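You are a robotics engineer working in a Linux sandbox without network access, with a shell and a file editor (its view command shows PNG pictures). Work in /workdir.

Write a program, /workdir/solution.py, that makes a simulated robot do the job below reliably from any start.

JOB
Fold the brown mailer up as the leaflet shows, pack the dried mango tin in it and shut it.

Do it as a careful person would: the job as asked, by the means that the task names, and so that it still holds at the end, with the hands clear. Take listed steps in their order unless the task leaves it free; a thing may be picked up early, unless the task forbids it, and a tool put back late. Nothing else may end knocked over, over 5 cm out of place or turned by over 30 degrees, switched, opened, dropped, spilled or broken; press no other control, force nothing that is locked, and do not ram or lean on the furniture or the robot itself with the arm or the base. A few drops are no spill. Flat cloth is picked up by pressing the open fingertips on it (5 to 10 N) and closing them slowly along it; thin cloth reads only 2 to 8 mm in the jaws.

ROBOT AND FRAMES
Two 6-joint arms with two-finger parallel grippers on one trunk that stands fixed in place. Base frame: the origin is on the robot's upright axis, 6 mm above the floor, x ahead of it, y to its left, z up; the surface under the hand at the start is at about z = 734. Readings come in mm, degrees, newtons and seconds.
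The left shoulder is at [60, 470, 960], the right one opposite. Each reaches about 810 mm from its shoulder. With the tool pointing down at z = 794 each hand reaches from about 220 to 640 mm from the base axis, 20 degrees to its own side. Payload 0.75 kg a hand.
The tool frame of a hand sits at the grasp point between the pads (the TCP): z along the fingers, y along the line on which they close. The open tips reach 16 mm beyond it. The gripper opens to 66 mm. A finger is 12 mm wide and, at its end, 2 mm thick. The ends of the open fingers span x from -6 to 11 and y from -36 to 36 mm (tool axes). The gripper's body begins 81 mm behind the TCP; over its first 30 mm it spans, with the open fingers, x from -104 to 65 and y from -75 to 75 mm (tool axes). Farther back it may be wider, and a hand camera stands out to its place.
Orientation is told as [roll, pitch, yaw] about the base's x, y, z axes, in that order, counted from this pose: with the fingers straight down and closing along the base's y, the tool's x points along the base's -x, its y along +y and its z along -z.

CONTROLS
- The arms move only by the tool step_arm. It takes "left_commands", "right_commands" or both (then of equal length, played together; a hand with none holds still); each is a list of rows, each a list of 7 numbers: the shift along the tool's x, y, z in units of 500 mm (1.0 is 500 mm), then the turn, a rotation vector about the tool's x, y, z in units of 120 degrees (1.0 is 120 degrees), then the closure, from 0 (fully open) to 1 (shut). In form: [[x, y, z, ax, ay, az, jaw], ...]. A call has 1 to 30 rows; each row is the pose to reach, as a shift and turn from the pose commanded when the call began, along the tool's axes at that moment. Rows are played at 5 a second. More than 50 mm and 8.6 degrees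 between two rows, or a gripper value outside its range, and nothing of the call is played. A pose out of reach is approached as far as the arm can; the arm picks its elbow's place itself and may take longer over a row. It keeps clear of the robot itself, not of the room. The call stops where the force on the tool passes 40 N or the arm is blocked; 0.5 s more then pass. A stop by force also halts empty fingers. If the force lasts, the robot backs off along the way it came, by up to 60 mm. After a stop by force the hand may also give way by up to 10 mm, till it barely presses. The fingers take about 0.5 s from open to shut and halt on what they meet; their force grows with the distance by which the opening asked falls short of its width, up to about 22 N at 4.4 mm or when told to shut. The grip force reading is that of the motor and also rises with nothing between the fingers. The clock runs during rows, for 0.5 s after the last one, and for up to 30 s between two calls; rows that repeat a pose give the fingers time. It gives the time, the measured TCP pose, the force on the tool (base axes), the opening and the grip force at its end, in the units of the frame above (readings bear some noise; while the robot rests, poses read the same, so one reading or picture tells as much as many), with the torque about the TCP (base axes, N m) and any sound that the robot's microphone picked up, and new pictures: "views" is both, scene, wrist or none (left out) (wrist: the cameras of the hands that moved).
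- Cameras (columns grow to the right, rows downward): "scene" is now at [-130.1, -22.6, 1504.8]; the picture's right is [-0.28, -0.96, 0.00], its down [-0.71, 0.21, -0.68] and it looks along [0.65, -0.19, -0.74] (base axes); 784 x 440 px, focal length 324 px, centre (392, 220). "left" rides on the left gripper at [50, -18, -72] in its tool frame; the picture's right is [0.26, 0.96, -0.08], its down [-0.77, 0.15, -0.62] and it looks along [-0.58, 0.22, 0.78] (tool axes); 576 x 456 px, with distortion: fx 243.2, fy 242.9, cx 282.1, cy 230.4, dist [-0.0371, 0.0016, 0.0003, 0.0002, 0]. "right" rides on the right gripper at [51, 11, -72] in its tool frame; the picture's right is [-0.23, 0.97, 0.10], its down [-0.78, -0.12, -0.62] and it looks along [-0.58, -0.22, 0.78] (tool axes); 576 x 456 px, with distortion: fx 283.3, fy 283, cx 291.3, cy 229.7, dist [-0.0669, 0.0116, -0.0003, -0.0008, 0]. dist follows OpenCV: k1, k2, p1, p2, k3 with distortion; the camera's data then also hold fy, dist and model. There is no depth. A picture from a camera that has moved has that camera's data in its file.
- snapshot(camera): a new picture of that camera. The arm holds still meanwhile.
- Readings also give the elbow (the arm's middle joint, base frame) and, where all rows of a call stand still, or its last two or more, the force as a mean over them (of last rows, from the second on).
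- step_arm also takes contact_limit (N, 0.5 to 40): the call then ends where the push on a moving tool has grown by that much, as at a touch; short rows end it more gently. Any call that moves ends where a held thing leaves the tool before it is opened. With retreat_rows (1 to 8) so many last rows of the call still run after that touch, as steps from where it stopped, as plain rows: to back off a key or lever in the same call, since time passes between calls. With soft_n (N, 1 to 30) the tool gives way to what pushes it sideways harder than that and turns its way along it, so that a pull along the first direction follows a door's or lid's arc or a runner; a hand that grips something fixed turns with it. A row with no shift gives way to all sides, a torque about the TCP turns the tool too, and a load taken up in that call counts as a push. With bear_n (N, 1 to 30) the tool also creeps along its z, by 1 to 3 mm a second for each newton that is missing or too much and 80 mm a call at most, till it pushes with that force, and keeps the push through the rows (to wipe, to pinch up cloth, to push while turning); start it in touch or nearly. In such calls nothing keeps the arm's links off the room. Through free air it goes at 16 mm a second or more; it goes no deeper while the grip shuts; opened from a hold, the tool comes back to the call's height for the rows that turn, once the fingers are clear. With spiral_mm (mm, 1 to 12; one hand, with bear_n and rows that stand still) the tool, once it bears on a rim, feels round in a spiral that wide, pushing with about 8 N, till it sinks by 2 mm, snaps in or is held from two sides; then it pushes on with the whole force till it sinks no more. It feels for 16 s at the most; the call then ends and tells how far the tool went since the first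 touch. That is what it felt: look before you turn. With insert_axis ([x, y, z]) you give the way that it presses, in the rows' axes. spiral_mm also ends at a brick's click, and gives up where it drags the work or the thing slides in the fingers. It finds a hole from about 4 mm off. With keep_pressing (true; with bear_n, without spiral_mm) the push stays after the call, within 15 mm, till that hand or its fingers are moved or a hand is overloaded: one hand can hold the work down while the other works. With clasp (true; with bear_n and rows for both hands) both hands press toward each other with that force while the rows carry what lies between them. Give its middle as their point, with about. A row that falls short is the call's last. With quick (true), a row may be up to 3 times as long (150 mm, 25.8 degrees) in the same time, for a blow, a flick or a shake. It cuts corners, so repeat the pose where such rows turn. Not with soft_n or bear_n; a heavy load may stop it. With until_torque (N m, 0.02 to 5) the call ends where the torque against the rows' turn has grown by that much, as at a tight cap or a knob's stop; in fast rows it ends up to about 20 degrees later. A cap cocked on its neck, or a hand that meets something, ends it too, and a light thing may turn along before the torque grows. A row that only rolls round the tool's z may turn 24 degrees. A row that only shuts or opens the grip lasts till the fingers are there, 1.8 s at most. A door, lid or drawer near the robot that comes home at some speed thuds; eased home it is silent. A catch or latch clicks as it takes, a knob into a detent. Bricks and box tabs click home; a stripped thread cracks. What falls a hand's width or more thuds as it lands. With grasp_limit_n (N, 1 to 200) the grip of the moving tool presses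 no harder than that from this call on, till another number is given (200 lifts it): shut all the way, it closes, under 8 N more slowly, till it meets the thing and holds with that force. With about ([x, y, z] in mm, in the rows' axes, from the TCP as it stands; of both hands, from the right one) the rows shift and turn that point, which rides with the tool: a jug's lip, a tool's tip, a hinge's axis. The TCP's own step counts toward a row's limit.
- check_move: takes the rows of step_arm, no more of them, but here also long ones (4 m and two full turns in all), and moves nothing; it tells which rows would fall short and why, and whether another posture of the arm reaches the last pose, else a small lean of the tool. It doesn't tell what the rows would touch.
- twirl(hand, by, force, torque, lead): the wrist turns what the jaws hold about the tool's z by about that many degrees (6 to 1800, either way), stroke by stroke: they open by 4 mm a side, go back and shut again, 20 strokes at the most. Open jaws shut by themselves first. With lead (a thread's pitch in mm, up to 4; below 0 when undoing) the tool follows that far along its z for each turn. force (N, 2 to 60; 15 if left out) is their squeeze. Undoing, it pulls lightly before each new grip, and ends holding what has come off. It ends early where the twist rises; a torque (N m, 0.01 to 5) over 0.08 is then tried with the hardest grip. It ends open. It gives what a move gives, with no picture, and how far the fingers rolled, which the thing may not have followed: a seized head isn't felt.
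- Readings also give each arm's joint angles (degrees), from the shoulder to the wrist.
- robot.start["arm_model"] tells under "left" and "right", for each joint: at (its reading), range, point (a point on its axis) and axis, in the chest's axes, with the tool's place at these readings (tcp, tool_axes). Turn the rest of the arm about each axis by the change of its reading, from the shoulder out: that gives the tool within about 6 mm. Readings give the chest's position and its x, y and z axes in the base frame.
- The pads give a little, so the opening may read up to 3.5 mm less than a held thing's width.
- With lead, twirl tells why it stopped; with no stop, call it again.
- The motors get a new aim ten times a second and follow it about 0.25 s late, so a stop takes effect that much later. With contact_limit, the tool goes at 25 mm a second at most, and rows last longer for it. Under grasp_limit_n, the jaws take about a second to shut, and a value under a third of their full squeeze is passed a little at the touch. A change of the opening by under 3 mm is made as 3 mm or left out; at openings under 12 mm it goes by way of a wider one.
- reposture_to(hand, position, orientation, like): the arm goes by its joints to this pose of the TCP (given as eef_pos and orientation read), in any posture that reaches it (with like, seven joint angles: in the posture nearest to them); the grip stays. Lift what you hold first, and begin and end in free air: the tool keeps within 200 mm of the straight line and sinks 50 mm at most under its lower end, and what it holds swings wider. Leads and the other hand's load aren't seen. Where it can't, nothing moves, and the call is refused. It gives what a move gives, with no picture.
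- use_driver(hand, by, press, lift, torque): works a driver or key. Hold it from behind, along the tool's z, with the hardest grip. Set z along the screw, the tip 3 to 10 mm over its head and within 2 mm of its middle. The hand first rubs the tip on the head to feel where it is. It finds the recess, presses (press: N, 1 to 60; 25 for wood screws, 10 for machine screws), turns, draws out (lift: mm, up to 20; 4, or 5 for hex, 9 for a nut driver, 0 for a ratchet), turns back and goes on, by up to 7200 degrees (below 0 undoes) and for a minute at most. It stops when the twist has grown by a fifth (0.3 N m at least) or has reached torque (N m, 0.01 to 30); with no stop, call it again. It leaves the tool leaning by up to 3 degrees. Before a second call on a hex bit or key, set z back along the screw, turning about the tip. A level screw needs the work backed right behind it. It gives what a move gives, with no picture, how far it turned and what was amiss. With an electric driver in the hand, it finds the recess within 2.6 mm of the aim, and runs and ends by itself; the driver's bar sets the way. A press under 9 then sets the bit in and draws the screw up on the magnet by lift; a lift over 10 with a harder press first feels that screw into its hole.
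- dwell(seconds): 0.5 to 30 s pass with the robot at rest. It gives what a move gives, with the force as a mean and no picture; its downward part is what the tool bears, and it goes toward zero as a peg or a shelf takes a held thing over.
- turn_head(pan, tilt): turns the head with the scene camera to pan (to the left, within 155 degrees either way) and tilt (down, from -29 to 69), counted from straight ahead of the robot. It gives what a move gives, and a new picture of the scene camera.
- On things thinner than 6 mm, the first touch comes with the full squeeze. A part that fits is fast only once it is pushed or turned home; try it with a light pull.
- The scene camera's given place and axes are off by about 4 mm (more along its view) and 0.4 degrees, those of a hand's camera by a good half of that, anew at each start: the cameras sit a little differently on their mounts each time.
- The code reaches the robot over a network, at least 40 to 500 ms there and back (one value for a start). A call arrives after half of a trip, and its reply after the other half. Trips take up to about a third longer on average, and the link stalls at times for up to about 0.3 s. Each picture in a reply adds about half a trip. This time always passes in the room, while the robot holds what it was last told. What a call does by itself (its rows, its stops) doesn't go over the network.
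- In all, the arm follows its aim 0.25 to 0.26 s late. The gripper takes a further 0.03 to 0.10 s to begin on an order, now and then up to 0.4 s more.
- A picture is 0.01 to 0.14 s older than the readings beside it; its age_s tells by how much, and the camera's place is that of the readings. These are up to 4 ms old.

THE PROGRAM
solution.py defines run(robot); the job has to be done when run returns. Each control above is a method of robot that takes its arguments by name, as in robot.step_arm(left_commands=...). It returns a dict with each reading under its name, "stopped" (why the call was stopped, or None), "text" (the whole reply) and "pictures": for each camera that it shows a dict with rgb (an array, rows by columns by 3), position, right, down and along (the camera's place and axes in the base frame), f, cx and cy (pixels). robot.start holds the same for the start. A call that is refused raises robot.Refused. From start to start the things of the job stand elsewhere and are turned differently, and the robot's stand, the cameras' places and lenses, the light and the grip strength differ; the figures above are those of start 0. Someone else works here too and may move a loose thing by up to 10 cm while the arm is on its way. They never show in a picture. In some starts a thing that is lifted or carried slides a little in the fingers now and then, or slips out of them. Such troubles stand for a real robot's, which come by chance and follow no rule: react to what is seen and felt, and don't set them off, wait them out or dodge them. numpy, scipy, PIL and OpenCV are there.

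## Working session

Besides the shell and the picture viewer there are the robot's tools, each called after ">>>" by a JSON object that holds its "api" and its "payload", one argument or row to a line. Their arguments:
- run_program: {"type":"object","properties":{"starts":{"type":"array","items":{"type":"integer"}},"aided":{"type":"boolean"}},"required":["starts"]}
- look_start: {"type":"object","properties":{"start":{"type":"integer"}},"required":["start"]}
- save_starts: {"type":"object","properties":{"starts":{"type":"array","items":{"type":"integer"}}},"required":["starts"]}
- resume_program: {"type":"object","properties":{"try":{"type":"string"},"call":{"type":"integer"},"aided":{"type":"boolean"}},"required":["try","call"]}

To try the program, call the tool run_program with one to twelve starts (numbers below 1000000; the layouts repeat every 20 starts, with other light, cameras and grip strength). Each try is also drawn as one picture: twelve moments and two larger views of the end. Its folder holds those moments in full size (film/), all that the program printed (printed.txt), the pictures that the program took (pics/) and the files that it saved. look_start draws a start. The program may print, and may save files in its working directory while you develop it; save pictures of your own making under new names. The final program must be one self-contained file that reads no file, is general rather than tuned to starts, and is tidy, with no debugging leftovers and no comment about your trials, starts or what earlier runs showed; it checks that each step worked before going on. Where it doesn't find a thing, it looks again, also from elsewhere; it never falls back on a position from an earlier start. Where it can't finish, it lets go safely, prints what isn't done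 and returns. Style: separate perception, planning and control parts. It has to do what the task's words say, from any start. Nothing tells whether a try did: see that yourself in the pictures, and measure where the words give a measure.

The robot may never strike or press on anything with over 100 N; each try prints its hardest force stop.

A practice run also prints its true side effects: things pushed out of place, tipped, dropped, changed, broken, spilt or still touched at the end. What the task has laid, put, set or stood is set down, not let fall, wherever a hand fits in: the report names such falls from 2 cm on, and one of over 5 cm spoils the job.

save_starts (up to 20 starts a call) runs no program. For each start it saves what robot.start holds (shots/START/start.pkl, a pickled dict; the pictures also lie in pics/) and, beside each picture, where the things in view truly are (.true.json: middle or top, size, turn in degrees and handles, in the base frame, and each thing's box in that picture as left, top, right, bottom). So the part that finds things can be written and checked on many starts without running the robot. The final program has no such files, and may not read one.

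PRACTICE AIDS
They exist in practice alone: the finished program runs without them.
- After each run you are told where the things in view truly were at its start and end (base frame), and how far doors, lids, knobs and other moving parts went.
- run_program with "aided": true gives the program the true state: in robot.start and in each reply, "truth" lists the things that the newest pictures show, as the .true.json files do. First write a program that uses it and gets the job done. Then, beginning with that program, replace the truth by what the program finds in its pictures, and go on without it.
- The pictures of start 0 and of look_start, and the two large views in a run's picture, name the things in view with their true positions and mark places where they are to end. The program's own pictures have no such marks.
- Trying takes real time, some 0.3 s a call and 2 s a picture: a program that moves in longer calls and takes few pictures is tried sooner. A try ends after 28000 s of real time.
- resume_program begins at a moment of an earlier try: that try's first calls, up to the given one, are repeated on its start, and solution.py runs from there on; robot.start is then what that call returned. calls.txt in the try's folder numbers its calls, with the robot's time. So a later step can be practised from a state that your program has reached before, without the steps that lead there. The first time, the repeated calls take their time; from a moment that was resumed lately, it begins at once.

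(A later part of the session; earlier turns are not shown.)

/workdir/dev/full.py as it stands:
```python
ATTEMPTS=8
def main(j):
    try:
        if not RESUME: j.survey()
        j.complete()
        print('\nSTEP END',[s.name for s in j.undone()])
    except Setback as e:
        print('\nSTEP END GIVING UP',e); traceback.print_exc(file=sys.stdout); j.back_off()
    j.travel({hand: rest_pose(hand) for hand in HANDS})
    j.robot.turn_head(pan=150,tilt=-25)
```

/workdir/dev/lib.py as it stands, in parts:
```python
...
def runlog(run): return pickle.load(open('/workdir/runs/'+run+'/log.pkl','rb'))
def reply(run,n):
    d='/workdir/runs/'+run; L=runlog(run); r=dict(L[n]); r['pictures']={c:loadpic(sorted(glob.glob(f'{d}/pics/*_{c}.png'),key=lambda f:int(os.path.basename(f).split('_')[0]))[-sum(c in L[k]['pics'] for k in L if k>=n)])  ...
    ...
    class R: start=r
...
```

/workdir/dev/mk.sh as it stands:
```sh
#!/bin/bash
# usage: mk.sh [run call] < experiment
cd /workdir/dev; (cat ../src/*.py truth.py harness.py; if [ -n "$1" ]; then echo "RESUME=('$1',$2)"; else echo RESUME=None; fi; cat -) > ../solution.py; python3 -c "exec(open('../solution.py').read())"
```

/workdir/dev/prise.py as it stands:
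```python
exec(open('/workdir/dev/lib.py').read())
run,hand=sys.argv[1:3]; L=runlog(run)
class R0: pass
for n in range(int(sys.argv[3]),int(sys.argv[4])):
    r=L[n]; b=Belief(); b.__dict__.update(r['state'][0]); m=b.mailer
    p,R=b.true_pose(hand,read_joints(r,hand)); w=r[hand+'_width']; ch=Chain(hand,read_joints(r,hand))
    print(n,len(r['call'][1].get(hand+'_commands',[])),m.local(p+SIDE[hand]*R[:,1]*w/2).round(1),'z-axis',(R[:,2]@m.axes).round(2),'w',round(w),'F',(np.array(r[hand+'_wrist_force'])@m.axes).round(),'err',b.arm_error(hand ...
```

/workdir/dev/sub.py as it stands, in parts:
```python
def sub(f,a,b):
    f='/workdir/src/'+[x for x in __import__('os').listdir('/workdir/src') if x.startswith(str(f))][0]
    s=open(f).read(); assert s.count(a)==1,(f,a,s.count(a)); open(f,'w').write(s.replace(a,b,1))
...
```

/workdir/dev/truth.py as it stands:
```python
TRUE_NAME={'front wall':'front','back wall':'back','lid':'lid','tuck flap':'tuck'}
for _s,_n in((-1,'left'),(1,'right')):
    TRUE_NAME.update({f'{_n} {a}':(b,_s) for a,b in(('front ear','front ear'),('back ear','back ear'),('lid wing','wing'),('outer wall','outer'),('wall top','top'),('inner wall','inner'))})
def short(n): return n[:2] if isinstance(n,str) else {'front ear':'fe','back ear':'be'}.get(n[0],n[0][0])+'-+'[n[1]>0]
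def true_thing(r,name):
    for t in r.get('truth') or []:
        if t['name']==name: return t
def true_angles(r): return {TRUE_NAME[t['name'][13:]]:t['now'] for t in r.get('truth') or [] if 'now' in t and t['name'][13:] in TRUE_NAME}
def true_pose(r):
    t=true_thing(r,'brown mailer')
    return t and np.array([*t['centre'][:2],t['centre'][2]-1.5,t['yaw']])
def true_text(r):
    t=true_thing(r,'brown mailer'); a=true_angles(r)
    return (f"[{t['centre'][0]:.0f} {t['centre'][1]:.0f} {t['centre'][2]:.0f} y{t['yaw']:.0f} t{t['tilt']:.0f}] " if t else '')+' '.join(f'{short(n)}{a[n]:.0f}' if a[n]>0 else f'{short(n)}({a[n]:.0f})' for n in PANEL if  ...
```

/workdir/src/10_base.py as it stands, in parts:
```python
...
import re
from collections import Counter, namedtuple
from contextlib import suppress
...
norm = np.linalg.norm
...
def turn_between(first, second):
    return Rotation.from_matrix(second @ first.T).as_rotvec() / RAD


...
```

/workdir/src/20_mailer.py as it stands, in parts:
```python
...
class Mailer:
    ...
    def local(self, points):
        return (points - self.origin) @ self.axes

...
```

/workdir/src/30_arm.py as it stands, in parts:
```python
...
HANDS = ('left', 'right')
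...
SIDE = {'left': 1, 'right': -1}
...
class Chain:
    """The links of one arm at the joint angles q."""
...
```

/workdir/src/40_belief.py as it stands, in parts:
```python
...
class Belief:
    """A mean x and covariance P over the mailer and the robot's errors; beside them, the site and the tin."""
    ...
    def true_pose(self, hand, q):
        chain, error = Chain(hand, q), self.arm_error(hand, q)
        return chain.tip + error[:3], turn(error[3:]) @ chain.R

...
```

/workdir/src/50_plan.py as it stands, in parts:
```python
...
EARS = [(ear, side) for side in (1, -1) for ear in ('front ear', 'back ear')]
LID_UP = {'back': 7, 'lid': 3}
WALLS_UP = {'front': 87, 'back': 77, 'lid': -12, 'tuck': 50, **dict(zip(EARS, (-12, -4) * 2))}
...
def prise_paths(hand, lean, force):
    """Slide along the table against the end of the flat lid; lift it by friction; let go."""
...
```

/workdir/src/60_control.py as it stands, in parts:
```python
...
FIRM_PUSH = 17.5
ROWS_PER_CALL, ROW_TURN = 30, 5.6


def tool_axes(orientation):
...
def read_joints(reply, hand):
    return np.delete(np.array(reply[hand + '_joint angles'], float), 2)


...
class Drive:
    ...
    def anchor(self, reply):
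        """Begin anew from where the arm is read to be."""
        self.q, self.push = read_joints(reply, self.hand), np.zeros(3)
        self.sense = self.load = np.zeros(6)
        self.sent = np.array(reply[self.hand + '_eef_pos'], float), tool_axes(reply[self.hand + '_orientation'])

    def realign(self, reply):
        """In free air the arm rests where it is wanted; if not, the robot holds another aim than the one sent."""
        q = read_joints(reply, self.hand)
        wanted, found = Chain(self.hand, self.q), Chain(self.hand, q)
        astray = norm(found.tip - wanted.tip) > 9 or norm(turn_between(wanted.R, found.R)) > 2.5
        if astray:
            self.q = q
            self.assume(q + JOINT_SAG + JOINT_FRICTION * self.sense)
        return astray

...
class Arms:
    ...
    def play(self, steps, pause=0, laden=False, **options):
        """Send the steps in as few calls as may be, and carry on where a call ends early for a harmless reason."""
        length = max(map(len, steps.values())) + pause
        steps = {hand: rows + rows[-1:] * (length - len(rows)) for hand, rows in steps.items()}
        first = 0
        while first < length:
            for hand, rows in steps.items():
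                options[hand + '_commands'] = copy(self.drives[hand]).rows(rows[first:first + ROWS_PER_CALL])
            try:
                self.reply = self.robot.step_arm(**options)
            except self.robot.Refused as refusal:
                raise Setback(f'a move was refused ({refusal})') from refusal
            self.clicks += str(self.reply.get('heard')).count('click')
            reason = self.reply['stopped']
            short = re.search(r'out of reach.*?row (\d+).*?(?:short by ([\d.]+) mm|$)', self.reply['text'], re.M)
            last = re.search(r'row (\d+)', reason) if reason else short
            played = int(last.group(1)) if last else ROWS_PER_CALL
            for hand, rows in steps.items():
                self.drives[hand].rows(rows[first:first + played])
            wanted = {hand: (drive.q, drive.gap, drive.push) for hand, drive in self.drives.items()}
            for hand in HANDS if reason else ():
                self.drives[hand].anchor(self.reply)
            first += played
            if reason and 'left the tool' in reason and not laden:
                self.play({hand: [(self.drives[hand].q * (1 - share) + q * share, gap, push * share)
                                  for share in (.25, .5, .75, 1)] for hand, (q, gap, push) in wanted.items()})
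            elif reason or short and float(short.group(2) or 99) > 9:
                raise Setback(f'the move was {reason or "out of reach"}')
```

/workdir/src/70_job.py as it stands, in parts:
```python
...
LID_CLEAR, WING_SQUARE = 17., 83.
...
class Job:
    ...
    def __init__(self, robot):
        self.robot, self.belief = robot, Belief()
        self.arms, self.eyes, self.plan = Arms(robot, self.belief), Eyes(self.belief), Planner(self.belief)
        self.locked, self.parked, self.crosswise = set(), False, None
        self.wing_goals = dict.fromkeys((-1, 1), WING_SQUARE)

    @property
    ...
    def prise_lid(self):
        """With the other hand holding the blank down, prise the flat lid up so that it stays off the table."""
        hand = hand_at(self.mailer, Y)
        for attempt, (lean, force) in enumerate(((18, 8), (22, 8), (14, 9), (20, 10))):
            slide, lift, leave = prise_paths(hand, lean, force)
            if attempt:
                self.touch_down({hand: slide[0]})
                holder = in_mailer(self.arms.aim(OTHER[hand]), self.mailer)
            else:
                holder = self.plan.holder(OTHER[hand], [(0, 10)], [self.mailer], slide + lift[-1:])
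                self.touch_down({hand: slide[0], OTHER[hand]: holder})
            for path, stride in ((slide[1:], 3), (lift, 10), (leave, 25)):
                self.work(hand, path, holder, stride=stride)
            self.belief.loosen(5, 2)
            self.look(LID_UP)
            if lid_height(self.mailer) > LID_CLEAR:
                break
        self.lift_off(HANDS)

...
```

View /tmp/m.png

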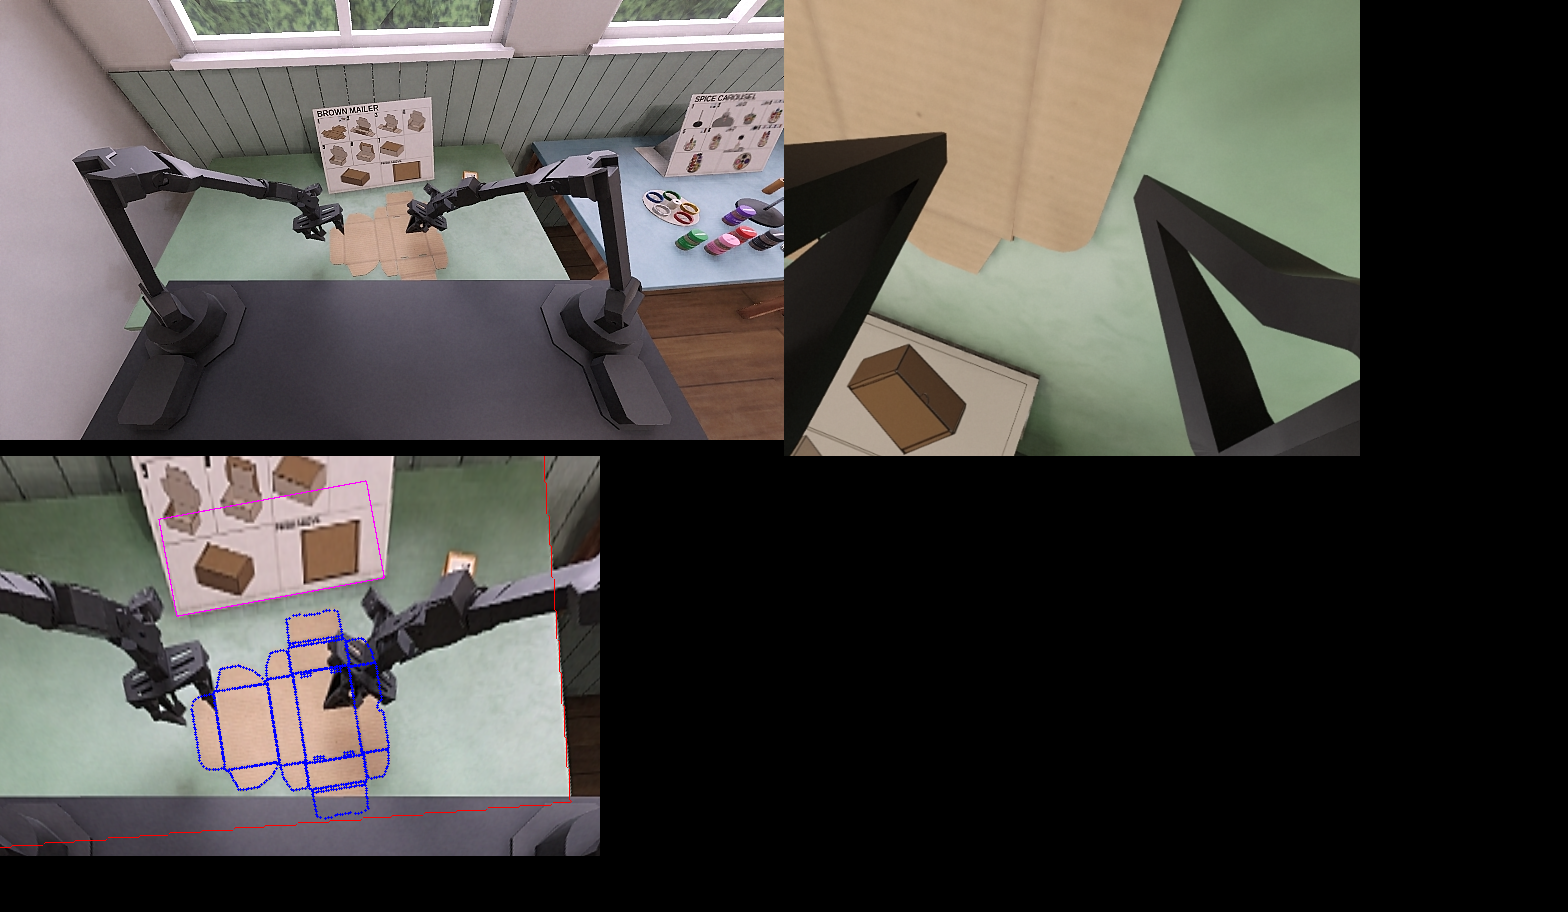

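```bash
cd /workdir && cat > /tmp/a.py <<'E'
exec(open('/workdir/dev/lib.py').read())
run='136_start1038'; L=runlog(run)
for n in list(range(26,32))+list(range(36,42))+list(range(45,49)):
    r=L[n]; d=r['state'][1]['left']; q=read_joints(r,'left')
    print(n,'q',q.round(1),'dq',(q-d['q']).round(2),'load',d['load'].round(2),'sense',d['sense'].round(1),'sent-read',(d['sent'][0]-r['left_eef_pos']).round(1),'F',r['left_wrist_force'],r['left_torque'])
print(L[30]['text'][:1500])
E
python3 /tmp/a.py; sed -n 26,42p runs/136_start1038/calls.txt | cut -c1-250; cat src/30_arm.py
```

```text
26 q [ 38.1  20.7 118.8  25.3  31.4  28.2] dq [-0.12  0.05 -0.11  0.09  0.33 -0.34] load [0. 0. 0. 0. 0. 0.] sense [ 1.  1.  1. -1. -1.  1.] sent-read [ 0.6 -1.   1.1] F [1.3, -0.6, 3.4] [0.05, 0.18, -0.01]
27 q [ 38.1  20.8 118.8  25.3  31.4  28.2] dq [-0.12  0.15 -0.11  0.09  0.33 -0.34] load [0. 0. 0. 0. 0. 0.] sense [ 1.  1.  1. -1. -1.  1.] sent-read [ 0.5 -1.3  2. ] F [1.1, -0.7, 2.3] [0.01, 0.19, -0.04]
28 q [ 38.   24.9 118.9  29.   27.6  24.6] dq [-0.18 -0.37 -0.33 -0.88  0.98  1.29] load [0. 0. 0. 0. 0. 0.] sense [ 0.5  1.   1.   1.  -1.  -1. ] sent-read [-0.3 -0.7 -1.8] F [-6.7, 9.1, 21.6] [0.91, 0.31, 0.07]
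29 q [ 38.1  24.9 119.   28.9  27.5  24. ] dq [-0.08  0.18 -0.21 -0.34  0.39  0.05] load [ 0.    0.33  0.18 -0.09  0.03 -0.02] sense [ 0.3  1.   1.  -1.   1.   0.8] sent-read [-3.2  1.6 -1.6] F [-0.1, -1.0, 8.8] [0.16, -0.08, 0.06]
30 q [ 38.1  25.4 117.7  26.8  28.6  29.4] dq [0. 0. 0. 0. 0. 0.] load [0. 0. 0. 0. 0. 0.] sense [0. 0. 0. 0. 0. 0.] sent-read [0. 0. 0.] F [-0.6, 0.6, 5.4] [0.33, 0.07, 0.14]
31 q [ 36.5  13.8 118.4  21.1  37.5  34.2] dq [ 0.09 -1.   -0.11  0.32 -0.52 -0.77] load [0. 0. 0. 0. 0. 0.] sense [-1. -1.  0. -1.  1.  1.] sent-read [0.7 1.2 6.3] F [2.2, -3.4, -4.2] [-0.09, -0.15, 0.08]
36 q [ 37.9  19.8 118.9  25.2  31.1  27.7] dq [-0.23 -0.93  0.02  0.05  0.14 -0.81] load [0. 0. 0. 0. 0. 0.] sense [ 1.  1.  1. -1. -1.  1.] sent-read [-2.5  0.4 -5.4] F [1.7, -0.1, 2.9] [0.03, 0.19, -0.03]
37 q [ 37.9  19.8 118.9  25.2  31.   27.7] dq [-0.23 -0.93  0.02  0.05  0.04 -0.81] load [0. 0. 0. 0. 0. 0.] sense [ 1.  1.  1. -1. -1.  1.] sent-read [-2.6  0.4 -5.2] F [1.7, -0.5, 3.4] [0.0, 0.23, -0.05]
38 q [ 38.   24.5 119.1  29.7  26.4  22.7] dq [-0.03 -0.83 -0.17 -0.31 -0.08 -0.37] load [0. 0. 0. 0. 0. 0.] sense [-0.6  1.   1.   1.  -1.  -1. ] sent-read [-2.6  1.7 -4.6] F [1.4, -0.3, 2.5] [0.08, 0.18, -0.1]
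39 q [ 38.1  24.2 119.5  29.5  27.1  23.4] dq [ 0.06 -0.29  0.27  0.4  -0.24 -0.76] load [ 0.    0.33  0.18 -0.09  0.03 -0.02] sense [-0.4  1.   1.  -1.   1.   0.8] sent-read [-2.2  2.5 -3.3] F [0.6, -0.1, 2.8] [0.05, -0.02, -0.05]
40 q [ 41.5  25.  116.8  28.2  27.5  26.8] dq [ 1.95 -0.83 -0.01  0.57 -0.35 -0.34] load [ 1.8   0.09 -0.37  0.44 -0.33  0.12] sense [ 1.  1. -1. -1.  1.  1.] sent-read [ 3.  -1.8 -2. ] F [-3.1, 3.5, 1.9] [0.08, 0.18, -0.08]
41 q [46.5 15.1 99.4 13.4 52.1 49.2] dq [ 1.49 -0.48  0.55 -0.04 -1.05 -0.06] load [ 1.47  0.39 -0.05  0.41 -0.42  0.09] sense [ 1.  1. -1. -1.  1.  1.] sent-read [ 1.4 -3.2  0.9] F [-4.4, 5.2, -1.4] [-0.13, -0.16, 0.09]
45 q [ 35.5  18.6 121.6  36.6  28.8  15.1] dq [-0.12 -1.08  0.    0.71 -0.02 -1.1 ] load [0. 0. 0. 0. 0. 0.] sense [ 1. -1. -1. -1. -1.  1.] sent-read [ 4.8 -3.5  7.7] F [0.0, 0.8, -3.6] [-0.01, 0.19, -0.05]
46 q [ 35.5  23.7 121.9  43.   24.9   8. ] dq [-0.09 -0.8   0.11  0.48 -0.12 -0.91] load [0. 0. 0. 0. 0. 0.] sense [ 0.3  1.   0.9  1.  -1.  -1. ] sent-read [-1.9  0.8 -4. ] F [0.4, 0.4, 3.1] [0.05, 0.18, -0.11]
47 q [ 35.5  23.4 122.3  42.2  25.2   8.6] dq [-0.1  -0.34  0.57  1.03 -0.48 -1.8 ] load [ 0.    0.33  0.18 -0.11  0.01 -0.03] sense [ 0.6  1.   1.  -1.   1.   0.8] sent-read [-2.4  0.7 -2.3] F [0.6, -0.3, 1.8] [0.0, -0.06, 0.04]
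48 q [ 38.9  24.5 119.2  40.3  25.6  13. ] dq [ 1.67 -0.5  -0.24  0.88 -0.27 -0.78] load [ 1.82  0.1  -0.35  0.41 -0.16  0.11] sense [ 1.  1. -1. -1.  1.  1.] sent-read [ 0.4 -2.7 -0.5] F [-4.9, 3.8, 2.0] [-0.03, 0.01, 0.0]
time: 83.3
left_eef_pos: [347.5, 189.4, 774.1]
left_orientation: [-16.2, 3.3, 13.5]
left_wrist_force: [-0.6, 0.6, 5.4]
left_torque: [0.33, 0.07, 0.14]
left_width: 66.0
left_grasp_force: 0.1
left_joint angles: [38.1, 25.4, 0.0, 117.7, 26.8, 28.6, 29.4]
left_elbow: [202.8, 357.1, 1204.9]
right_eef_pos: [380.1, -50.5, 767.7]
right_orientation: [40.5, 0.2, 0.8]
right_wrist_force: [0.8, 0.2, 1.5]
right_torque: [-0.02, -0.03, 0.03]
right_width: 0.0
right_grasp_force: 21.0
right_joint angles: [41.9, 40.6, 0.0, 99.3, 71.5, 31.2, -19.7]
right_elbow: [238.9, -309.1, 1149.3]
left joints allow a turn about the tool's z of: [200.0, -140.0]
right joints allow a turn about the tool's z of: [190.0, -150.0]
chest position: [-0.1, -0.1, 960.1]
chest axes: [[1.0, -0.0001, 0.0002], [0.0001, 1.0, 0.0], [-0.0002, 0.0, 1.0]]
head pan, tilt: [0.0, 52.0]
stops so far: 1, the hardest at 41 N
stopped in row 5 (left hand): the force on the tool passed its limit at 41 N (the readings are from after the stop); the commanded pose is now the measured one
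26 76.6 s step_arm
27 77.5 s step_arm
28 79.5 s step_arm
29 81.5 s step_arm
30 83.3 s step_arm
31 85.4 s step_arm
32 87.5 s step_arm
33 91.7 s step_arm
34 92.6 s step_arm
35 93.5 s step_arm
36 99.6 s step_arm
37 100.5 s step_arm
38 102.5 s step_arm
39 104.4 s step_arm
40 106.1 s step_arm
41 112.0 s step_arm
42 114.8 s step_arm


# ======================================================================================
# Model of the arms
# ======================================================================================
HANDS = ('left', 'right')
OTHER = {'left': 'right', 'right': 'left'}
SIDE = {'left': 1, 'right': -1}
SHOULDER = {hand: np.array([60.1, 470 * SIDE[hand], 959.9]) for hand in HANDS}
UPPER_ARM, FOREARM, HAND_LENGTH = np.array([60., 0, 300]), 300., 199.7
JOINT_LOW, JOINT_HIGH = np.array([-175, -104, 2, -175, -105, -175]), np.array([175, 70, 178, 175, 126, 175])
TIP = np.array([3.4, 0, 16.5])
OPEN = 66.
DECK_EDGE = 181.
DECK = np.array([[[-300, -600, 772], [DECK_EDGE, 600, 836]]])

Pose = namedtuple('Pose', 'p R gap push', defaults=(0., np.zeros(3)))
Pose.__doc__ = 'A hand: the point between its fingertips, its axes, its opening, the force it exerts.'


class Chain:
    """The links of one arm at the joint angles q."""

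    def __init__(self, hand, q):
        s = -SIDE[hand]
        steps = turn([s * q[0] * Z, q[1] * Y, q[2] * Y, s * q[3] * Z, q[4] * Y, s * q[5] * Z])
        frames = [steps[0]]
        for step in steps[1:]:
            frames.append(frames[-1] @ step)
        self.upper, self.fore, self.R = frames[1], frames[2], frames[5]
        self.elbow = SHOULDER[hand] + self.upper @ UPPER_ARM
        self.wrist = self.elbow + self.fore[:, 2] * FOREARM
        self.tcp = self.wrist + self.R[:, 2] * HAND_LENGTH
        self.tip = self.tcp + self.R @ TIP
        self.axes = apply(np.array(frames), [s * Z, Y, Y, s * Z, Y, s * Z])
        joints = np.array([SHOULDER[hand]] * 2 + [self.elbow] + [self.wrist] * 3)
        self.levers = np.cross(self.axes, self.tip - joints)


def solve_joints(hand, tip, R):
    """Joint angles for fingertip poses, and how far each is from the end of the arm's reach."""
    s, upper, crank = -SIDE[hand], norm(UPPER_ARM), atan2(UPPER_ARM[0], UPPER_ARM[2])
    wrist = tip - R @ (TIP + Z * HAND_LENGTH) - SHOULDER[hand]
    span = norm(wrist, axis=-1)
    waist, slope = atan2(wrist[..., 1], wrist[..., 0]), acos(wrist[..., 2] / span)
    near = acos((upper ** 2 + span ** 2 - FOREARM ** 2) / (2 * upper * span))
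    far = acos((FOREARM ** 2 + span ** 2 - upper ** 2) / (2 * FOREARM * span))
    W = np.swapaxes(about(Z, waist) @ about(Y, slope + far), -1, -2) @ R
    q = [s * waist, slope - near - crank, near + far + crank, s * atan2(W[..., 1, 2], W[..., 0, 2]),
         acos(W[..., 2, 2]), s * atan2(W[..., 2, 1], -W[..., 2, 0])]
    return np.stack(q, -1), upper + FOREARM - span


def flipped_wrist(q):
    return wrap(q * [1, 1, 1, 1, -1, 1] + [0, 0, 0, 180, 0, 180])


@lru_cache(maxsize=512)
def hand_boxes(hand, gap):
    """Boxes round a hand, as low and high corners from its fingertips: fingers first, camera last."""
    slices = [(-8, 8, 9, -16, 0), (-15, 12, 16, -32, -16), (-22, 18, 22, -50, -32), (-30, 26, 25, -96, -50)]
    boxes = [[(x0, min(s * gap / 2, s * (gap / 2 + thick)), z0), (x1, max(s * gap / 2, s * (gap / 2 + thick)), z1)]
             for x0, x1, thick, z0, z1 in slices for s in (-1, 1)]
    eye = -15 * SIDE[hand]
    boxes += [[(-26, -76, -128), (24, 76, -94)], [(-44, -22, -165), (22, 22, -96)],
              [(-32, -32, -250), (30, 32, -160)], [(-108, -23, -158), (-44, 23, -102)],
              [(24, eye - 20, -118), (66, eye + 20, -82)]]
    return np.array(boxes, float)


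@lru_cache(maxsize=512)
def hand_points(hand, gap):
    """Points on the outside of a hand, from its fingertips: 32 on the fingers, then the body."""
    rings = [(-5, 5, 2, 0), (-13, 10, 11, -22), (-21, 17, 22, -47), (-30, 26, 25, -73)]
    fingers = [(x, s * (gap / 2 + y), z)
               for x0, x1, thick, z in rings for s in (-1, 1) for x in (x0, x1) for y in (0, thick)]
    body = [grid(*(np.linspace(a, b, int((b - a) / 30) + 2) for a, b in zip(*box)))
            for box in hand_boxes(hand, gap)[8:]]
    return np.vstack([fingers] + body)


def box_distance(points, boxes):
    """The distance from each point to the nearest box; below zero inside."""
    beyond = np.maximum(boxes[:, 0] - points[..., None, :], points[..., None, :] - boxes[:, 1])
    return (norm(np.maximum(beyond, 0), axis=-1) + np.minimum(beyond.max(-1), 0)).min(-1)


def box_hides(eye, points, boxes):
    """Whether any box lies between the eye and each point."""
    way = (points - eye)[:, None, None] + 1e-9
    cuts = (boxes - eye) / way
    return (np.maximum(cuts.min(2).max(-1), 0) < np.minimum(cuts.max(2).min(-1), 1)).any(1)
```

```bash
cd /workdir && cat > dev/offsets.py <<'E'
# tip offset (read - wanted) at the watch poses, and the stops in between
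exec(open('/workdir/dev/lib.py').read())
for run in sys.argv[1:]:
    L=runlog(run); out=[]
    for n in sorted(L):
        r=L[n]
        if r.get('stopped'): out.append(f"[{n} {'LEFT' if 'left the tool' in r['stopped'] else 'FORCE'}]")
        if 'state' not in r or 'call' not in r or not r['call'][1].get('views'): continue
        ds=r['state'][1]
        if all(Chain(h,ds[h]['q']).tip[2]>880 for h in HANDS):
            out.append(f'{n}:'+'/'.join(','.join(f'{v:.0f}' for v in Chain(h,read_joints(r,h)).tip-Chain(h,ds[h]['q']).tip) for h in HANDS).replace('-0','0'))
    print(run,' '.join(out))
E
python3 dev/offsets.py 136_start1038 136_start1039; ls runs/*/log.pkl | wc -l
```

```text
136_start1038 2:2,-1,3/0,-2,4 5:2,-1,3/0,-2,4 17:0,0,-2/2,-1,3 25:1,-1,2/0,0,2 [30 FORCE] 35:-1,0,7/-2,0,-3 70:-2,1,7/-2,-1,1 105:-1,1,7/-2,1,0 140:-2,1,8/-2,0,-2 175:0,2,8/-1,-1,0 210:-1,1,7/0,1,-2 245:-1,2,6/0,1,1 280:-1,1,6/-2,0,-1
136_start1039 2:0,0,4/-1,0,4 5:0,0,4/-1,0,4 18:0,-1,0/1,0,2 26:-1,0,1/0,0,1 34:0,2,1/0,-1,0 42:-1,-1,1/-1,0,0 53:0,1,1/0,0,0 62:0,0,0/0,0,0 82:2,1,0/0,0,2 90:1,1,-1/1,-1,1 101:0,-1,2/-1,-1,0 112:0,0,2/0,-1,0 123:0,0,2/0,-1,1 134:0,0,-2/0,0,1 146:0,2,2/-1,-1,1 163:0,-1,2/0,0,1 169:1,0,2/0,-1,-2 181:1,1,1/0,0,2 198:1,1,1/1,0,1 204:0,1,-1/1,0,1 218:1,1,1/1,-1,1 225:2,0,2/0,0,1 239:0,1,1/2,0,1 253:0,1,-1/-1,-1,1 254:0,1,-1/-1,-1,1 256:0,0,-2/-1,-1,-1 258:-1,1,-4/-1,-1,-1 266:0,0,2/0,-1,-2
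99
```

```bash
cd /workdir && python3 dev/offsets.py $(ls -t runs/*/log.pkl | head -60 | cut -d/ -f2) 2>&1 | python3 -c "
import sys,re
for l in sys.stdin:
    w=l.split()
    if not w: continue
    s=' '.join(w[1:])
    toks=re.findall(r'\[\d+ \w+\]|\S+',s)
    keep=[t for i,t in enumerate(toks) if any(u.startswith('[') for u in toks[max(0,i-2):i+2])]
    if keep: print(w[0],' '.join(keep)[:400])
"
```

```text
136_start1038 25:1,-1,2/0,0,2 [30 FORCE] 35:-1,0,7/-2,0,-3 70:-2,1,7/-2,-1,1
123_start153 17:-1,0,-1/-1,-1,1 [22 FORCE] 26:-1,2,4/-1,-2,7 34:-1,2,5/-1,1,8
094_start17 3:0,1,-2/0,-1,-3 [13 FORCE] 17:6,-3,-3/1,-2,-7 20:5,0,-1/0,2,1
078_start6 [192 LEFT]
077_start1 156:1,1,0/-1,0,5 [161 FORCE] 164:-1,1,2/1,1,3 165:-1,1,2/1,1,3 [173 FORCE] 176:-1,0,2/1,1,4 177:-1,0,2/1,1,4
063_start0 [172 LEFT] 204:2,0,3/0,0,1 205:2,1,2/0,0,1
057_start0 [183 LEFT] [188 LEFT]
056_start0 [183 LEFT]
055_start0 [181 LEFT] [183 LEFT] 190:2,1,3/0,0,4 191:2,1,3/0,-1,3
053_start0 165:2,-1,3/0,2,6 [181 LEFT] 183:2,-3,1/-1,-1,1 184:2,-3,1/-2,-1,-1
```

```bash
cd /workdir && cat dev/sub.py && cat > /tmp/e.py <<'E'
exec(open('/workdir/dev/sub.py').read())
sub('60','''        """Begin anew from where the arm is read to be."""
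''','''        """Begin anew from where the arm is read to be; a stop by force leaves the robot's own aim unsure."""
        self.unsure = 'left the tool' not in (reply.get('stopped') or 'left the tool')
''')
sub('60','''        self.unsure = 'left the tool' not in (reply.get('stopped') or 'left the tool')
''','''        self.unsure = bool(reply.get('stopped')) and LET_GO not in reply['stopped']
''')
sub('60','''ROWS_PER_CALL, ROW_TURN = 30, 5.6
''','''ROWS_PER_CALL, ROW_TURN = 30, 5.6
LET_GO = 'left the tool'
''')
sub('60',"if reason and 'left the tool' in reason and not laden","if reason and LET_GO in reason and not laden")
sub('60','''        astray = norm(found.tip - wanted.tip) > 9 or norm(turn_between(wanted.R, found.R)) > 2.5
        if astray:
            self.q = q
''','''        astray = self.unsure or norm(found.tip - wanted.tip) > 9 or norm(turn_between(wanted.R, found.R)) > 2.5
        if astray:
            self.q, self.unsure = q, False
''')
sub('50','''LID_UP = {''','''PRISE_WAYS = [(18, 8), (22, 8), (14, 9), (20, 10)]  # the hand's lean and its push
LID_UP = {''')
sub('70','''        self.wing_goals = dict.fromkeys((-1, 1), WING_SQUARE)
''','''        self.prise_ways, self.wing_goals = deque(PRISE_WAYS), dict.fromkeys((-1, 1), WING_SQUARE)
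''')
sub('70','''        for attempt, (lean, force) in enumerate(((18, 8), (22, 8), (14, 9), (20, 10))):
            slide, lift, leave = prise_paths(hand, lean, force)
''','''        for attempt in range(len(PRISE_WAYS)):
            slide, lift, leave = prise_paths(hand, *self.prise_ways[0])
            self.prise_ways.rotate(-1)
''')
sub('10','from collections import Counter, namedtuple','from collections import Counter, deque, namedtuple')
E
python3 /tmp/e.py && dev/mk.sh 136_start1038 25 < dev/full.py && grep -n "unsure" src/*.py
```

```text
def sub(f,a,b):
    f='/workdir/src/'+[x for x in __import__('os').listdir('/workdir/src') if x.startswith(str(f))][0]
    s=open(f).read(); assert s.count(a)==1,(f,a,s.count(a)); open(f,'w').write(s.replace(a,b,1))
def redef(f,head,new):
    """replace the def/class that starts with head (incl. its indentation)"""
    import re
    f='/workdir/src/'+[x for x in __import__('os').listdir('/workdir/src') if x.startswith(str(f))][0]
    L=open(f).read().split('\n'); I=[i for i,l in enumerate(L) if l.startswith(head)]; assert len(I)==1,(head,I); i=I[0]
    ind=len(head)-len(head.lstrip()); j=i+1
    while j<len(L) and (not L[j].strip() or len(L[j])-len(L[j].lstrip())>ind): j+=1
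    while not L[j-1].strip(): j-=1
    if not new:
        while j<len(L) and not L[j].strip(): j+=1
    open(f,'w').write('\n'.join(L[:i]+(new.strip('\n').split('\n') if new else [])+L[j:]))
src/60_control.py:42:        """Begin anew from where the arm is read to be; a stop by force leaves the robot's own aim unsure."""
src/60_control.py:43:        self.unsure = bool(reply.get('stopped')) and LET_GO not in reply['stopped']
src/60_control.py:52:        astray = self.unsure or norm(found.tip - wanted.tip) > 9 or norm(turn_between(wanted.R, found.R)) > 2.5
src/60_control.py:54:            self.q, self.unsure = q, False
```

>>> {"api": "resume_program", "payload": {
  "try": "136_start1038",
  "call": 25,
  "aided": true
}}

```text
start 1038: the program ran to its end; ended at 1009 s after 312 calls; force stops 7, the hardest at 44 N; side effects: none; picture: runs/137_start1038/film.png
truly, at the start (base frame, mm): brown mailer middle [350.0, 138.0, 750.0], turned 52.0 degrees; dried mango tin middle [417.0, -92.0, 766.0], turned 171.0 degrees; brown mailer inside top [346.0, 140.0, 752.0], turned 52.0 degrees; brown mailer left front ear middle [345.0, -1.0, 750.0], turned to -0.0 degrees (shut 90.0, open 0.0); brown mailer right back ear middle [354.0, 277.0, 750.0], turned to 0.0 degrees (shut 90.0, open 0.0); brown mailer left wall top middle [259.0, 22.0, 750.0], turned to 0.0 degrees (shut 90.0, open 0.0); brown mailer left outer wall middle [278.0, 45.0, 750.0], turned to -0.0 degrees (shut 90.0, open 0.0); brown mailer left inner wall middle [241.0, -2.0, 750.0], turned to 0.0 degrees (shut 90.0, open 0.0); brown mailer right outer wall middle [422.0, 231.0, 750.0], turned to -0.0 degrees (shut 90.0, open 0.0); brown mailer right wall top middle [440.0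, 254.0, 750.0], turned to 0.0 degrees (shut 90.0, open 0.0); brown mailer right lid wing middle [279.0, 317.0, 750.0], turned to 0.0 degrees (shut 90.0, open 0.0); brown mailer back wall middle [284.0, 189.0, 750.0], turned to -0.0 degrees (shut 90.0, open 0.0); brown mailer right inner wall middle [458.0, 277.0, 750.0], turned to 0.0 degrees (shut 90.0, open 0.0); brown mailer front wall middle [415.0, 87.0, 750.0], turned to 0.0 degrees (shut 90.0, open 0.0); brown mailer lid middle [220.0, 239.0, 750.0], turned to -0.0 degrees (shut 90.0, open 0.0); brown mailer right front ear middle [483.0, 176.0, 750.0], turned to -0.0 degrees (shut 90.0, open 0.0)
truly, at the end (base frame, mm): brown mailer left wall top middle [374.0, 97.0, 803.0], turned to 91.6 degrees (shut 90.0, open 0.0); brown mailer left outer wall middle [374.0, 100.0, 777.0], turned to 89.5 degrees (shut 90.0, open 0.0); brown mailer right wall top middle [368.0, -78.0, 803.0], turned to 92.9 degrees (shut 90.0, open 0.0); brown mailer left inner wall middle [374.0, 93.0, 777.0], turned to 87.6 degrees (shut 90.0, open 0.0); brown mailer left lid wing middle [373.0, 89.0, 782.0], turned to 88.8 degrees (shut 90.0, open 0.0); brown mailer right outer wall middle [368.0, -82.0, 777.0], turned to 89.5 degrees (shut 90.0, open 0.0); brown mailer right inner wall middle [368.0, -75.0, 777.0], turned to 86.3 degrees (shut 90.0, open 0.0); brown mailer right lid wing middle [368.0, -71.0, 782.0], turned to 88.8 degrees (shut 90.0, open 0.0); brown mailer lid middle [371.0, 9.0, 801.0], turned to 91.0 degrees (shut 90.0, open 0.0); brown mailer front wall middle [314.0, 11.0, 777.0], turned to 89.0 degrees (shut 90.0, open 0.0); brown mailer tuck flap middle [317.0, 11.0, 776.0], turned to 88.6 degrees (shut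 90.0, open 0.0); brown mailer back wall middle [427.0, 8.0, 777.0], turned to 91.4 degrees (shut 90.0, open 0.0)
truly, parts that move: brown mailer left front ear turns from 90 (shut) to 0 (open) degrees: -0 at the start, -40.3 to 169.3 on the way, 89.5 at the end; brown mailer right back ear turns from 90 (shut) to 0 (open) degrees: 0 at the start, -6.1 to 165.9 on the way, 89.5 at the end; brown mailer left wall top turns from 90 (shut) to 0 (open) degrees: 0 at the start, 0 to 94.2 on the way, 91.6 at the end; brown mailer left outer wall turns from 90 (shut) to 0 (open) degrees: -0 at the start, -0 to 90.5 on the way, 89.5 at the end; brown mailer left inner wall turns from 90 (shut) to 0 (open) degrees: 0 at the start, 0 to 108 on the way, 87.6 at the end; brown mailer right outer wall turns from 90 (shut) to 0 (open) degrees: -0 at the start, -0 to 90.6 on the way, 89.5 at the end; brown mailer right wall top turns from 90 (shut) to 0 (open) degrees: 0 at the start, 0 to 94.2 on the way, 92.9 at the end; brown mailer right lid wing turns from 90 (shut) to 0 (open) degrees: 0 at the start, 0 to 171.9 on the way, 88.8 at the end
```

```bash
cd /workdir && grep -v "look q" runs/137_start1038/printed.txt | cut -c1-170 | head -50; python3 dev/offsets.py 137_start1038 | cut -c1-700
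```

```text
STEP #25 72s get the lid off the table
   ! 30 stopped in row 5 (left hand): the force on the tool passed its limit at 41 N (the readings are from after the stop); the commanded pose is now the measured one
Trying to get the lid off the table: the move was stopped in row 5 (left hand): the force on the tool passed its limit at 41 N (the readings are from after the stop); the
  => [381 -54 750 y9 t0]  
STEP #35 94s get the lid off the table
   ! 40 stopped in row 5 (left hand): the force on the tool passed its limit at 42 N (the readings are from after the stop); the commanded pose is now the measured one
Trying to get the lid off the table: the move was stopped in row 5 (left hand): the force on the tool passed its limit at 42 N (the readings are from after the stop); the
  => [382 -51 751 y9 t0]  
STEP #45 117s get the lid off the table
   ! 50 stopped in row 5 (left hand): the force on the tool passed its limit at 40 N (the readings are from after the stop); the commanded pose is now the measured one
Trying to get the lid off the table: the move was stopped in row 5 (left hand): the force on the tool passed its limit at 40 N (the readings are from after the stop); the
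  => [385 -48 751 y9 t0]  
STEP #55 140s get the lid off the table
   ! 60 stopped in row 5 (left hand): the force on the tool passed its limit at 43 N (the readings are from after the stop); the commanded pose is now the measured one
Trying to get the lid off the table: the move was stopped in row 5 (left hand): the force on the tool passed its limit at 43 N (the readings are from after the stop); the
  => [387 -44 750 y9 t0]  
STEP #65 164s get the lid off the table
   ! 70 stopped in row 5 (left hand): the force on the tool passed its limit at 40 N (the readings are from after the stop); the commanded pose is now the measured one
Trying to get the lid off the table: the move was stopped in row 5 (left hand): the force on the tool passed its limit at 40 N (the readings are from after the stop); the
  => [390 -41 751 y8 t0]  
STEP #75 187s get the lid off the table
   ! 80 stopped in row 5 (left hand): the force on the tool passed its limit at 42 N (the readings are from after the stop); the commanded pose is now the measured one
Trying to get the lid off the table: the move was stopped in row 5 (left hand): the force on the tool passed its limit at 42 N (the readings are from after the stop); the
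  => [393 -37 750 y8 t0]  
STEP #85 210s get the lid off the table
   ! 90 stopped in row 5 (left hand): the force on the tool passed its limit at 44 N (the readings are from after the stop); the commanded pose is now the measured one
Trying to get the lid off the table: the move was stopped in row 5 (left hand): the force on the tool passed its limit at 44 N (the readings are from after the stop); the
  => [395 -34 751 y8 t0]  
STEP #95 234s get the lid off the table
  => [396 -33 751 y8 t0] ba2 li9 
STEP #114 285s crease the tuck
  => [398 -31 751 y9 t0] ba3 li9 tu66 
STEP #123 312s raise the front and back walls
  => [415 -191 750 y3 t0] fr90 ba73 li(-9) tu51 fe-(-18) fe+(-18) 
STEP #144 382s turn the tray to face the robot
  => [424 -12 750 y-88 t0] tu51 fe-(-18) fe+(-18) 
STEP #152 423s fold the right front ear in
  => [424 -13 750 y-88 t0] tu51 fe-(-18) fe+89 
STEP #163 458s fold the right back ear in
STEP #163 458s make room to fold the right back ear in
  => [388 1 750 y-89 t0] tu51 fe-(-18) fe+89 
  => [390 -3 750 y-89 t0] tu51 fe-(-18) fe+89 be+85 
STEP #181 511s fold the left front ear in
  => [391 -2 750 y-89 t0] tu51 fe-88 fe+89 be+85 
STEP #192 550s fold the left back ear in
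STEP #192 550s make room to fold the left back ear in
  => [342 1 750 y-90 t0] tu51 fe-88 fe+89 be+85 
  => [344 4 750 y-90 t0] tu51 fe-88 be-86 fe+89 be+85 
STEP #210 603s get the left side off the table
  => [342 2 750 y-90 t0] tu51 fe-88 be-86 o-18 fe+89 be+85 
137_start1038 [30 FORCE] 35:1,1,-3/-2,0,-2 [40 FORCE] 45:1,1,-3/-1,-1,-5 [50 FORCE] 55:0,2,-4/-1,-2,-5 [60 FORCE] 65:0,1,-2/-1,-1,-4 [70 FORCE] 75:2,0,-5/-1,-1,-4 [80 FORCE] 85:0,1,-3/1,-2,-4 [90 FORCE] 95:1,1,-4/1,0,-4 114:-1,2,0/-1,1,-1 123:0,1,2/1,3,0 144:1,3,-1/1,-1,0 152:-1,1,-3/0,1,-2 163:0,-1,0/-2,-1,-1 170:1,-2,1/-1,-1,-1 181:1,1,1/-3,-1,-6 192:0,-1,1/0,0,0 199:1,-1,0/2,0,2 210:0,0,3/0,2,1 222:0,2,2/3,0,3 238:0,-2,2/0,1,0 244:0,1,-1/-1,0,-5 256:-1,-2,1/-1,2,-1 272:1,1,2/-2,-1,0 278:-2,2,-4/1,0,0 292:1,0,2/1,0,0 306:0,-1,2/0,-2,-1 322:0,0,-2/1,0,6 323:0,0,-2/1,0,6 325:-1,-1,-3/-1,-2,0 327:2,2,4/-1,-2,0 335:3,0,0/0,-2,1
```

```bash
cd /workdir && for a in 38 48 58 68 78 88; do python3 dev/prise.py 137_start1038 left $a $((a+3)) | sed 's/err.*//'; done; python3 dev/prise.py 137_start1038 left 98 112 | sed 's/err \[[^]]*\]//'; python3 dev/prise.py 136_start1039 right 34 42| sed 's/err \[[^]]*\]//'; grep STEP runs/136_start1039/printed.txt | head -5
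```

```text
38 4 [ -0.2 274.6   1.3] z-axis [-0.   -0.38 -0.93] w 66 F [-5.  9. 23.] 
39 6 [ -0.  274.5   1.6] z-axis [ 0.   -0.37 -0.93] w 65 F [ 1.  1. 12.] 
40 5 [  0.3 274.6   1.4] z-axis [-0.   -0.37 -0.93] w 66 F [-1.  2.  7.] 
48 4 [  1.8 274.5   1.4] z-axis [-0.   -0.24 -0.97] w 66 F [-3.  5. 20.] 
49 6 [  1.9 274.5   1.4] z-axis [-0.   -0.24 -0.97] w 65 F [1. 0. 7.] 
50 5 [  2.2 272.5   1.4] z-axis [-0.01 -0.23 -0.97] w 66 F [-0. -1.  4.] 
58 4 [ -1.5 276.5   1.6] z-axis [-0.01 -0.35 -0.94] w 66 F [-8. 12. 35.] 
59 6 [ -2.1 276.3   1.3] z-axis [-0.01 -0.34 -0.94] w 66 F [-2.  5. 19.] 
60 5 [ -1.9 275.7   1.4] z-axis [-0.02 -0.33 -0.94] w 66 F [ 1. -1.  5.] 
68 4 [ -0.3 274.9   1.3] z-axis [-0.   -0.31 -0.95] w 66 F [-5.  6. 25.] 
69 6 [ -1.2 274.9   1.3] z-axis [-0.   -0.31 -0.95] w 66 F [ 1.  0. 13.] 
70 5 [ -0.5 274.2   2.1] z-axis [-0.01 -0.3  -0.95] w 66 F [-2.  2.  6.] 
78 4 [  0.9 274.3   1.5] z-axis [-0.   -0.38 -0.93] w 66 F [-5.  8. 21.] 
79 6 [ -0.3 275.    1.6] z-axis [-0.01 -0.38 -0.93] w 65 F [ 1. -1. 10.] 
80 5 [  0.3 274.3   1.6] z-axis [-0.01 -0.37 -0.93] w 66 F [ 0. -1.  5.] 
88 4 [  1.4 276.8   1.2] z-axis [-0.01 -0.24 -0.97] w 66 F [-5.  8. 29.] 
89 6 [  1.4 277.2   1.6] z-axis [-0.01 -0.24 -0.97] w 66 F [-2.  2. 16.] 
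90 5 [  1.6 275.4   1.7] z-axis [-0.02 -0.23 -0.97] w 66 F [ 2. -2.  5.] 
98 4 [ -0.2 274.9   1.2] z-axis [-0.01 -0.35 -0.94] w 66 F [-4.  6. 23.]  [396 -32 750 y8 t0] 
99 6 [ -0.2 274.5   1.7] z-axis [-0.   -0.34 -0.94] w 65 F [ 2. -3.  9.]  [397 -32 750 y8 t0] 
100 5 [  1.  268.    1.8] z-axis [-0.   -0.34 -0.94] w 66 F [-6. 19. 17.]  [396 -32 750 y8 t0] 
101 26 [-12.6 195.  134.8] z-axis [-0.02 -0.34 -0.94] w 66 F [-4.  5. -2.]  [396 -32 750 y8 t0] li7
102 10 [  1.1 281.4  23.2] z-axis [ 0.   -0.81 -0.59] w 66 F [ 2. -1.  2.]  [396 -32 750 y8 t0] li7
103 1 [ -1.5 279.7  22.4] z-axis [-0.  -0.8 -0.6] w 66 F [ 2. -1.  3.]  [396 -32 750 y8 t0] li7
104 14 [ -1.6 275.3  24.4] z-axis [-0.01 -0.31 -0.95] w 66 F [-4.  4.  2.]  [396 -32 750 y8 t0] li7
105 1 [ -1.1 275.5  25. ] z-axis [-0.01 -0.31 -0.95] w 66 F [-3.  5.  2.]  [396 -32 750 y8 t0] li7
106 4 [  0.8 274.4   1.7] z-axis [-0.   -0.32 -0.95] w 66 F [-4.  8. 20.]  [396 -32 750 y8 t0] li7
107 2 [  0.8 274.7   1.7] z-axis [-0.   -0.31 -0.95] w 66 F [ 1.  2. 15.]  [396 -32 750 y8 t0] li7
108 5 [  1.8 271.7   1.5] z-axis [-0.01 -0.3  -0.95] w 66 F [-8. 21. 18.]  [396 -32 750 y8 t0] li7
109 26 [ -8.5 198.3 135.6] z-axis [-0.02 -0.31 -0.95] w 66 F [-3.  6. -2.]  [397 -33 750 y8 t0] ba19 li33 tu3
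110 10 [  0.  280.   23.4] z-axis [-0.   -0.81 -0.59] w 66 F [ 1. -1.  3.]  [397 -33 750 y8 t0] ba2 li9
111 1 [  0.8 280.2  23.3] z-axis [-0.   -0.81 -0.59] w 66 F [ 1. -0.  3.]  [397 -33 750 y8 t0] ba2 li9
34 1 [  44.7 -112.4  172. ] z-axis [-0.23  0.51 -0.83] w 66 F [ 7.  5. -2.]  [460 -126 733 y-19 t0] 
35 14 [-111.   -79.3   30.5] z-axis [-0.19  0.54 -0.82] w 0 F [1. 0. 2.]  [460 -126 733 y-19 t0] 
36 1 [-109.6  -80.1   30.2] z-axis [-0.19  0.54 -0.82] w 0 F [1. 1. 3.]  [460 -126 733 y-19 t0] 
37 4 [-111.2  -79.3    4.2] z-axis [-0.19  0.55 -0.81] w 0 F [ -5. -10.  16.]  [461 -126 733 y-20 t0] 
38 4 [-111.3  -80.     4.1] z-axis [-0.19  0.54 -0.82] w 0 F [ 0.  2. 15.]  [462 -126 733 y-20 t0] 
39 13 [-109.9  -83.6    4.6] z-axis [ 0.01  0.57 -0.82] w 0 F [1. 6. 4.]  [440 -104 733 y-3 t0] 
40 5 [-111.   -81.1   29.8] z-axis [ 0.01  0.57 -0.82] w 0 F [ 3.  1. -5.]  [440 -104 733 y-3 t0] 
41 14 [   5.1 -128.9  172.3] z-axis [-0.05  0.55 -0.83] w 66 F [ 1.  1. -4.]  [440 -104 733 y-3 t0] 
STEP #5 8s put the tin aside
STEP #18 46s lay the blank straight
STEP #26 65s lay the blank straight
STEP #34 84s lay the blank straight
STEP #42 103s get the lid off the table
```

```bash
cd /workdir && cat > dev/slides.py <<'E'
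exec(open('/workdir/dev/lib.py').read())
for f in sorted(glob.glob('/workdir/runs/1[1-9]*/log.pkl')):
    run=f.split('/')[-2]
    if len(sys.argv)>1 and run<sys.argv[1]: continue
    try: L=runlog(run)
    except Exception as e: continue
    out=[]
    for n in sorted(L):
        r=L[n]
        if 'call' not in r or 'state' not in r or n+2 not in L or n-2 not in L: continue
        for hand in HANDS:
            if not 24<=len(L[n+1]['call'][1].get(hand+'_commands',[]))<=28: continue
            b=Belief(); b.__dict__.update(r['state'][0]); m=b.mailer
            def tip(r): p,R=b.true_pose(hand,read_joints(r,hand)); return m.local(p+SIDE[hand]*R[:,1]*r[hand+'_width']/2)
            t=tip(r)
            if 240<t[1]<285 and t[2]<10 and r[hand+'_width']>60:
                a=true_angles(L[n+1]); F=np.array(r[hand+'_wrist_force'])@m.axes
                out.append(f"{hand[0]} {tip(L[n-1])[1]:.0f}>{t[1]:.0f} z{t[2]:.1f} F{F[1]:.0f},{F[2]:.0f} {'OK' if a and a.get('back',0)+a.get('lid',0)>30 else 'miss' if a else '?'}")
    print(run[4:].replace('start',''),' | '.join(out),end=' ;; ')
E
python3 dev/slides.py
```

```text
77  ;; 128  ;; 142  ;; 142  ;; 142  ;; 142  ;; 151  ;; 153  ;; 154  ;; 159  ;; 1001  ;; 1019  ;; 1014  ;; 1014  ;; 1038 l 275>250 z6.4 F4,2 miss | l 276>250 z5.1 F5,2 miss | l 277>247 z6.0 F4,2 miss | l 276>247 z7.1 F4,2 miss | l 276>250 z6.5 F4,2 miss | l 275>251 z5.6 F3,3 miss | l 275>247 z5.3 F4,2 miss | l 276>247 z7.0 F4,3 miss | l 275>249 z5.8 F5,1 miss | l 275>249 z4.9 F4,2 miss | l 274>247 z5.9 F5,1 miss | l 275>247 z5.6 F4,2 miss | l 276>250 z4.9 F4,2 miss | l 276>248 z5.4 F3,2 miss | l 275>247 z6.7 F5,1 miss | l 275>246 z6.1 F4,2 miss | l 277>251 z4.8 F3,2 miss | l 276>249 z5.9 F4,2 miss | l 274>246 z6.0 F4,1 miss | l 275>247 z7.6 F4,3 miss | l 275>248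 z5.6 F5,2 miss | l 276>249 z5.6 F3,3 miss | l 277>246 z5.5 F3,3 miss | l 277>246 z6.6 F5,2 miss | l 275>249 z5.6 F4,2 miss | l 275>251 z4.5 F3,2 miss | l 275>246 z5.8 F5,2 miss | l 275>247 z6.2 F3,2 miss ;; 1039 l 276>267 z1.1 F17,14 miss | l 251>253 z3.2 F2,-1 miss ;; 1038 l 274>268 z1.8 F19,17 miss | l 275>272 z1.5 F21,18 OK | l 253>255 z5.0 F2,0 miss ;; 
```

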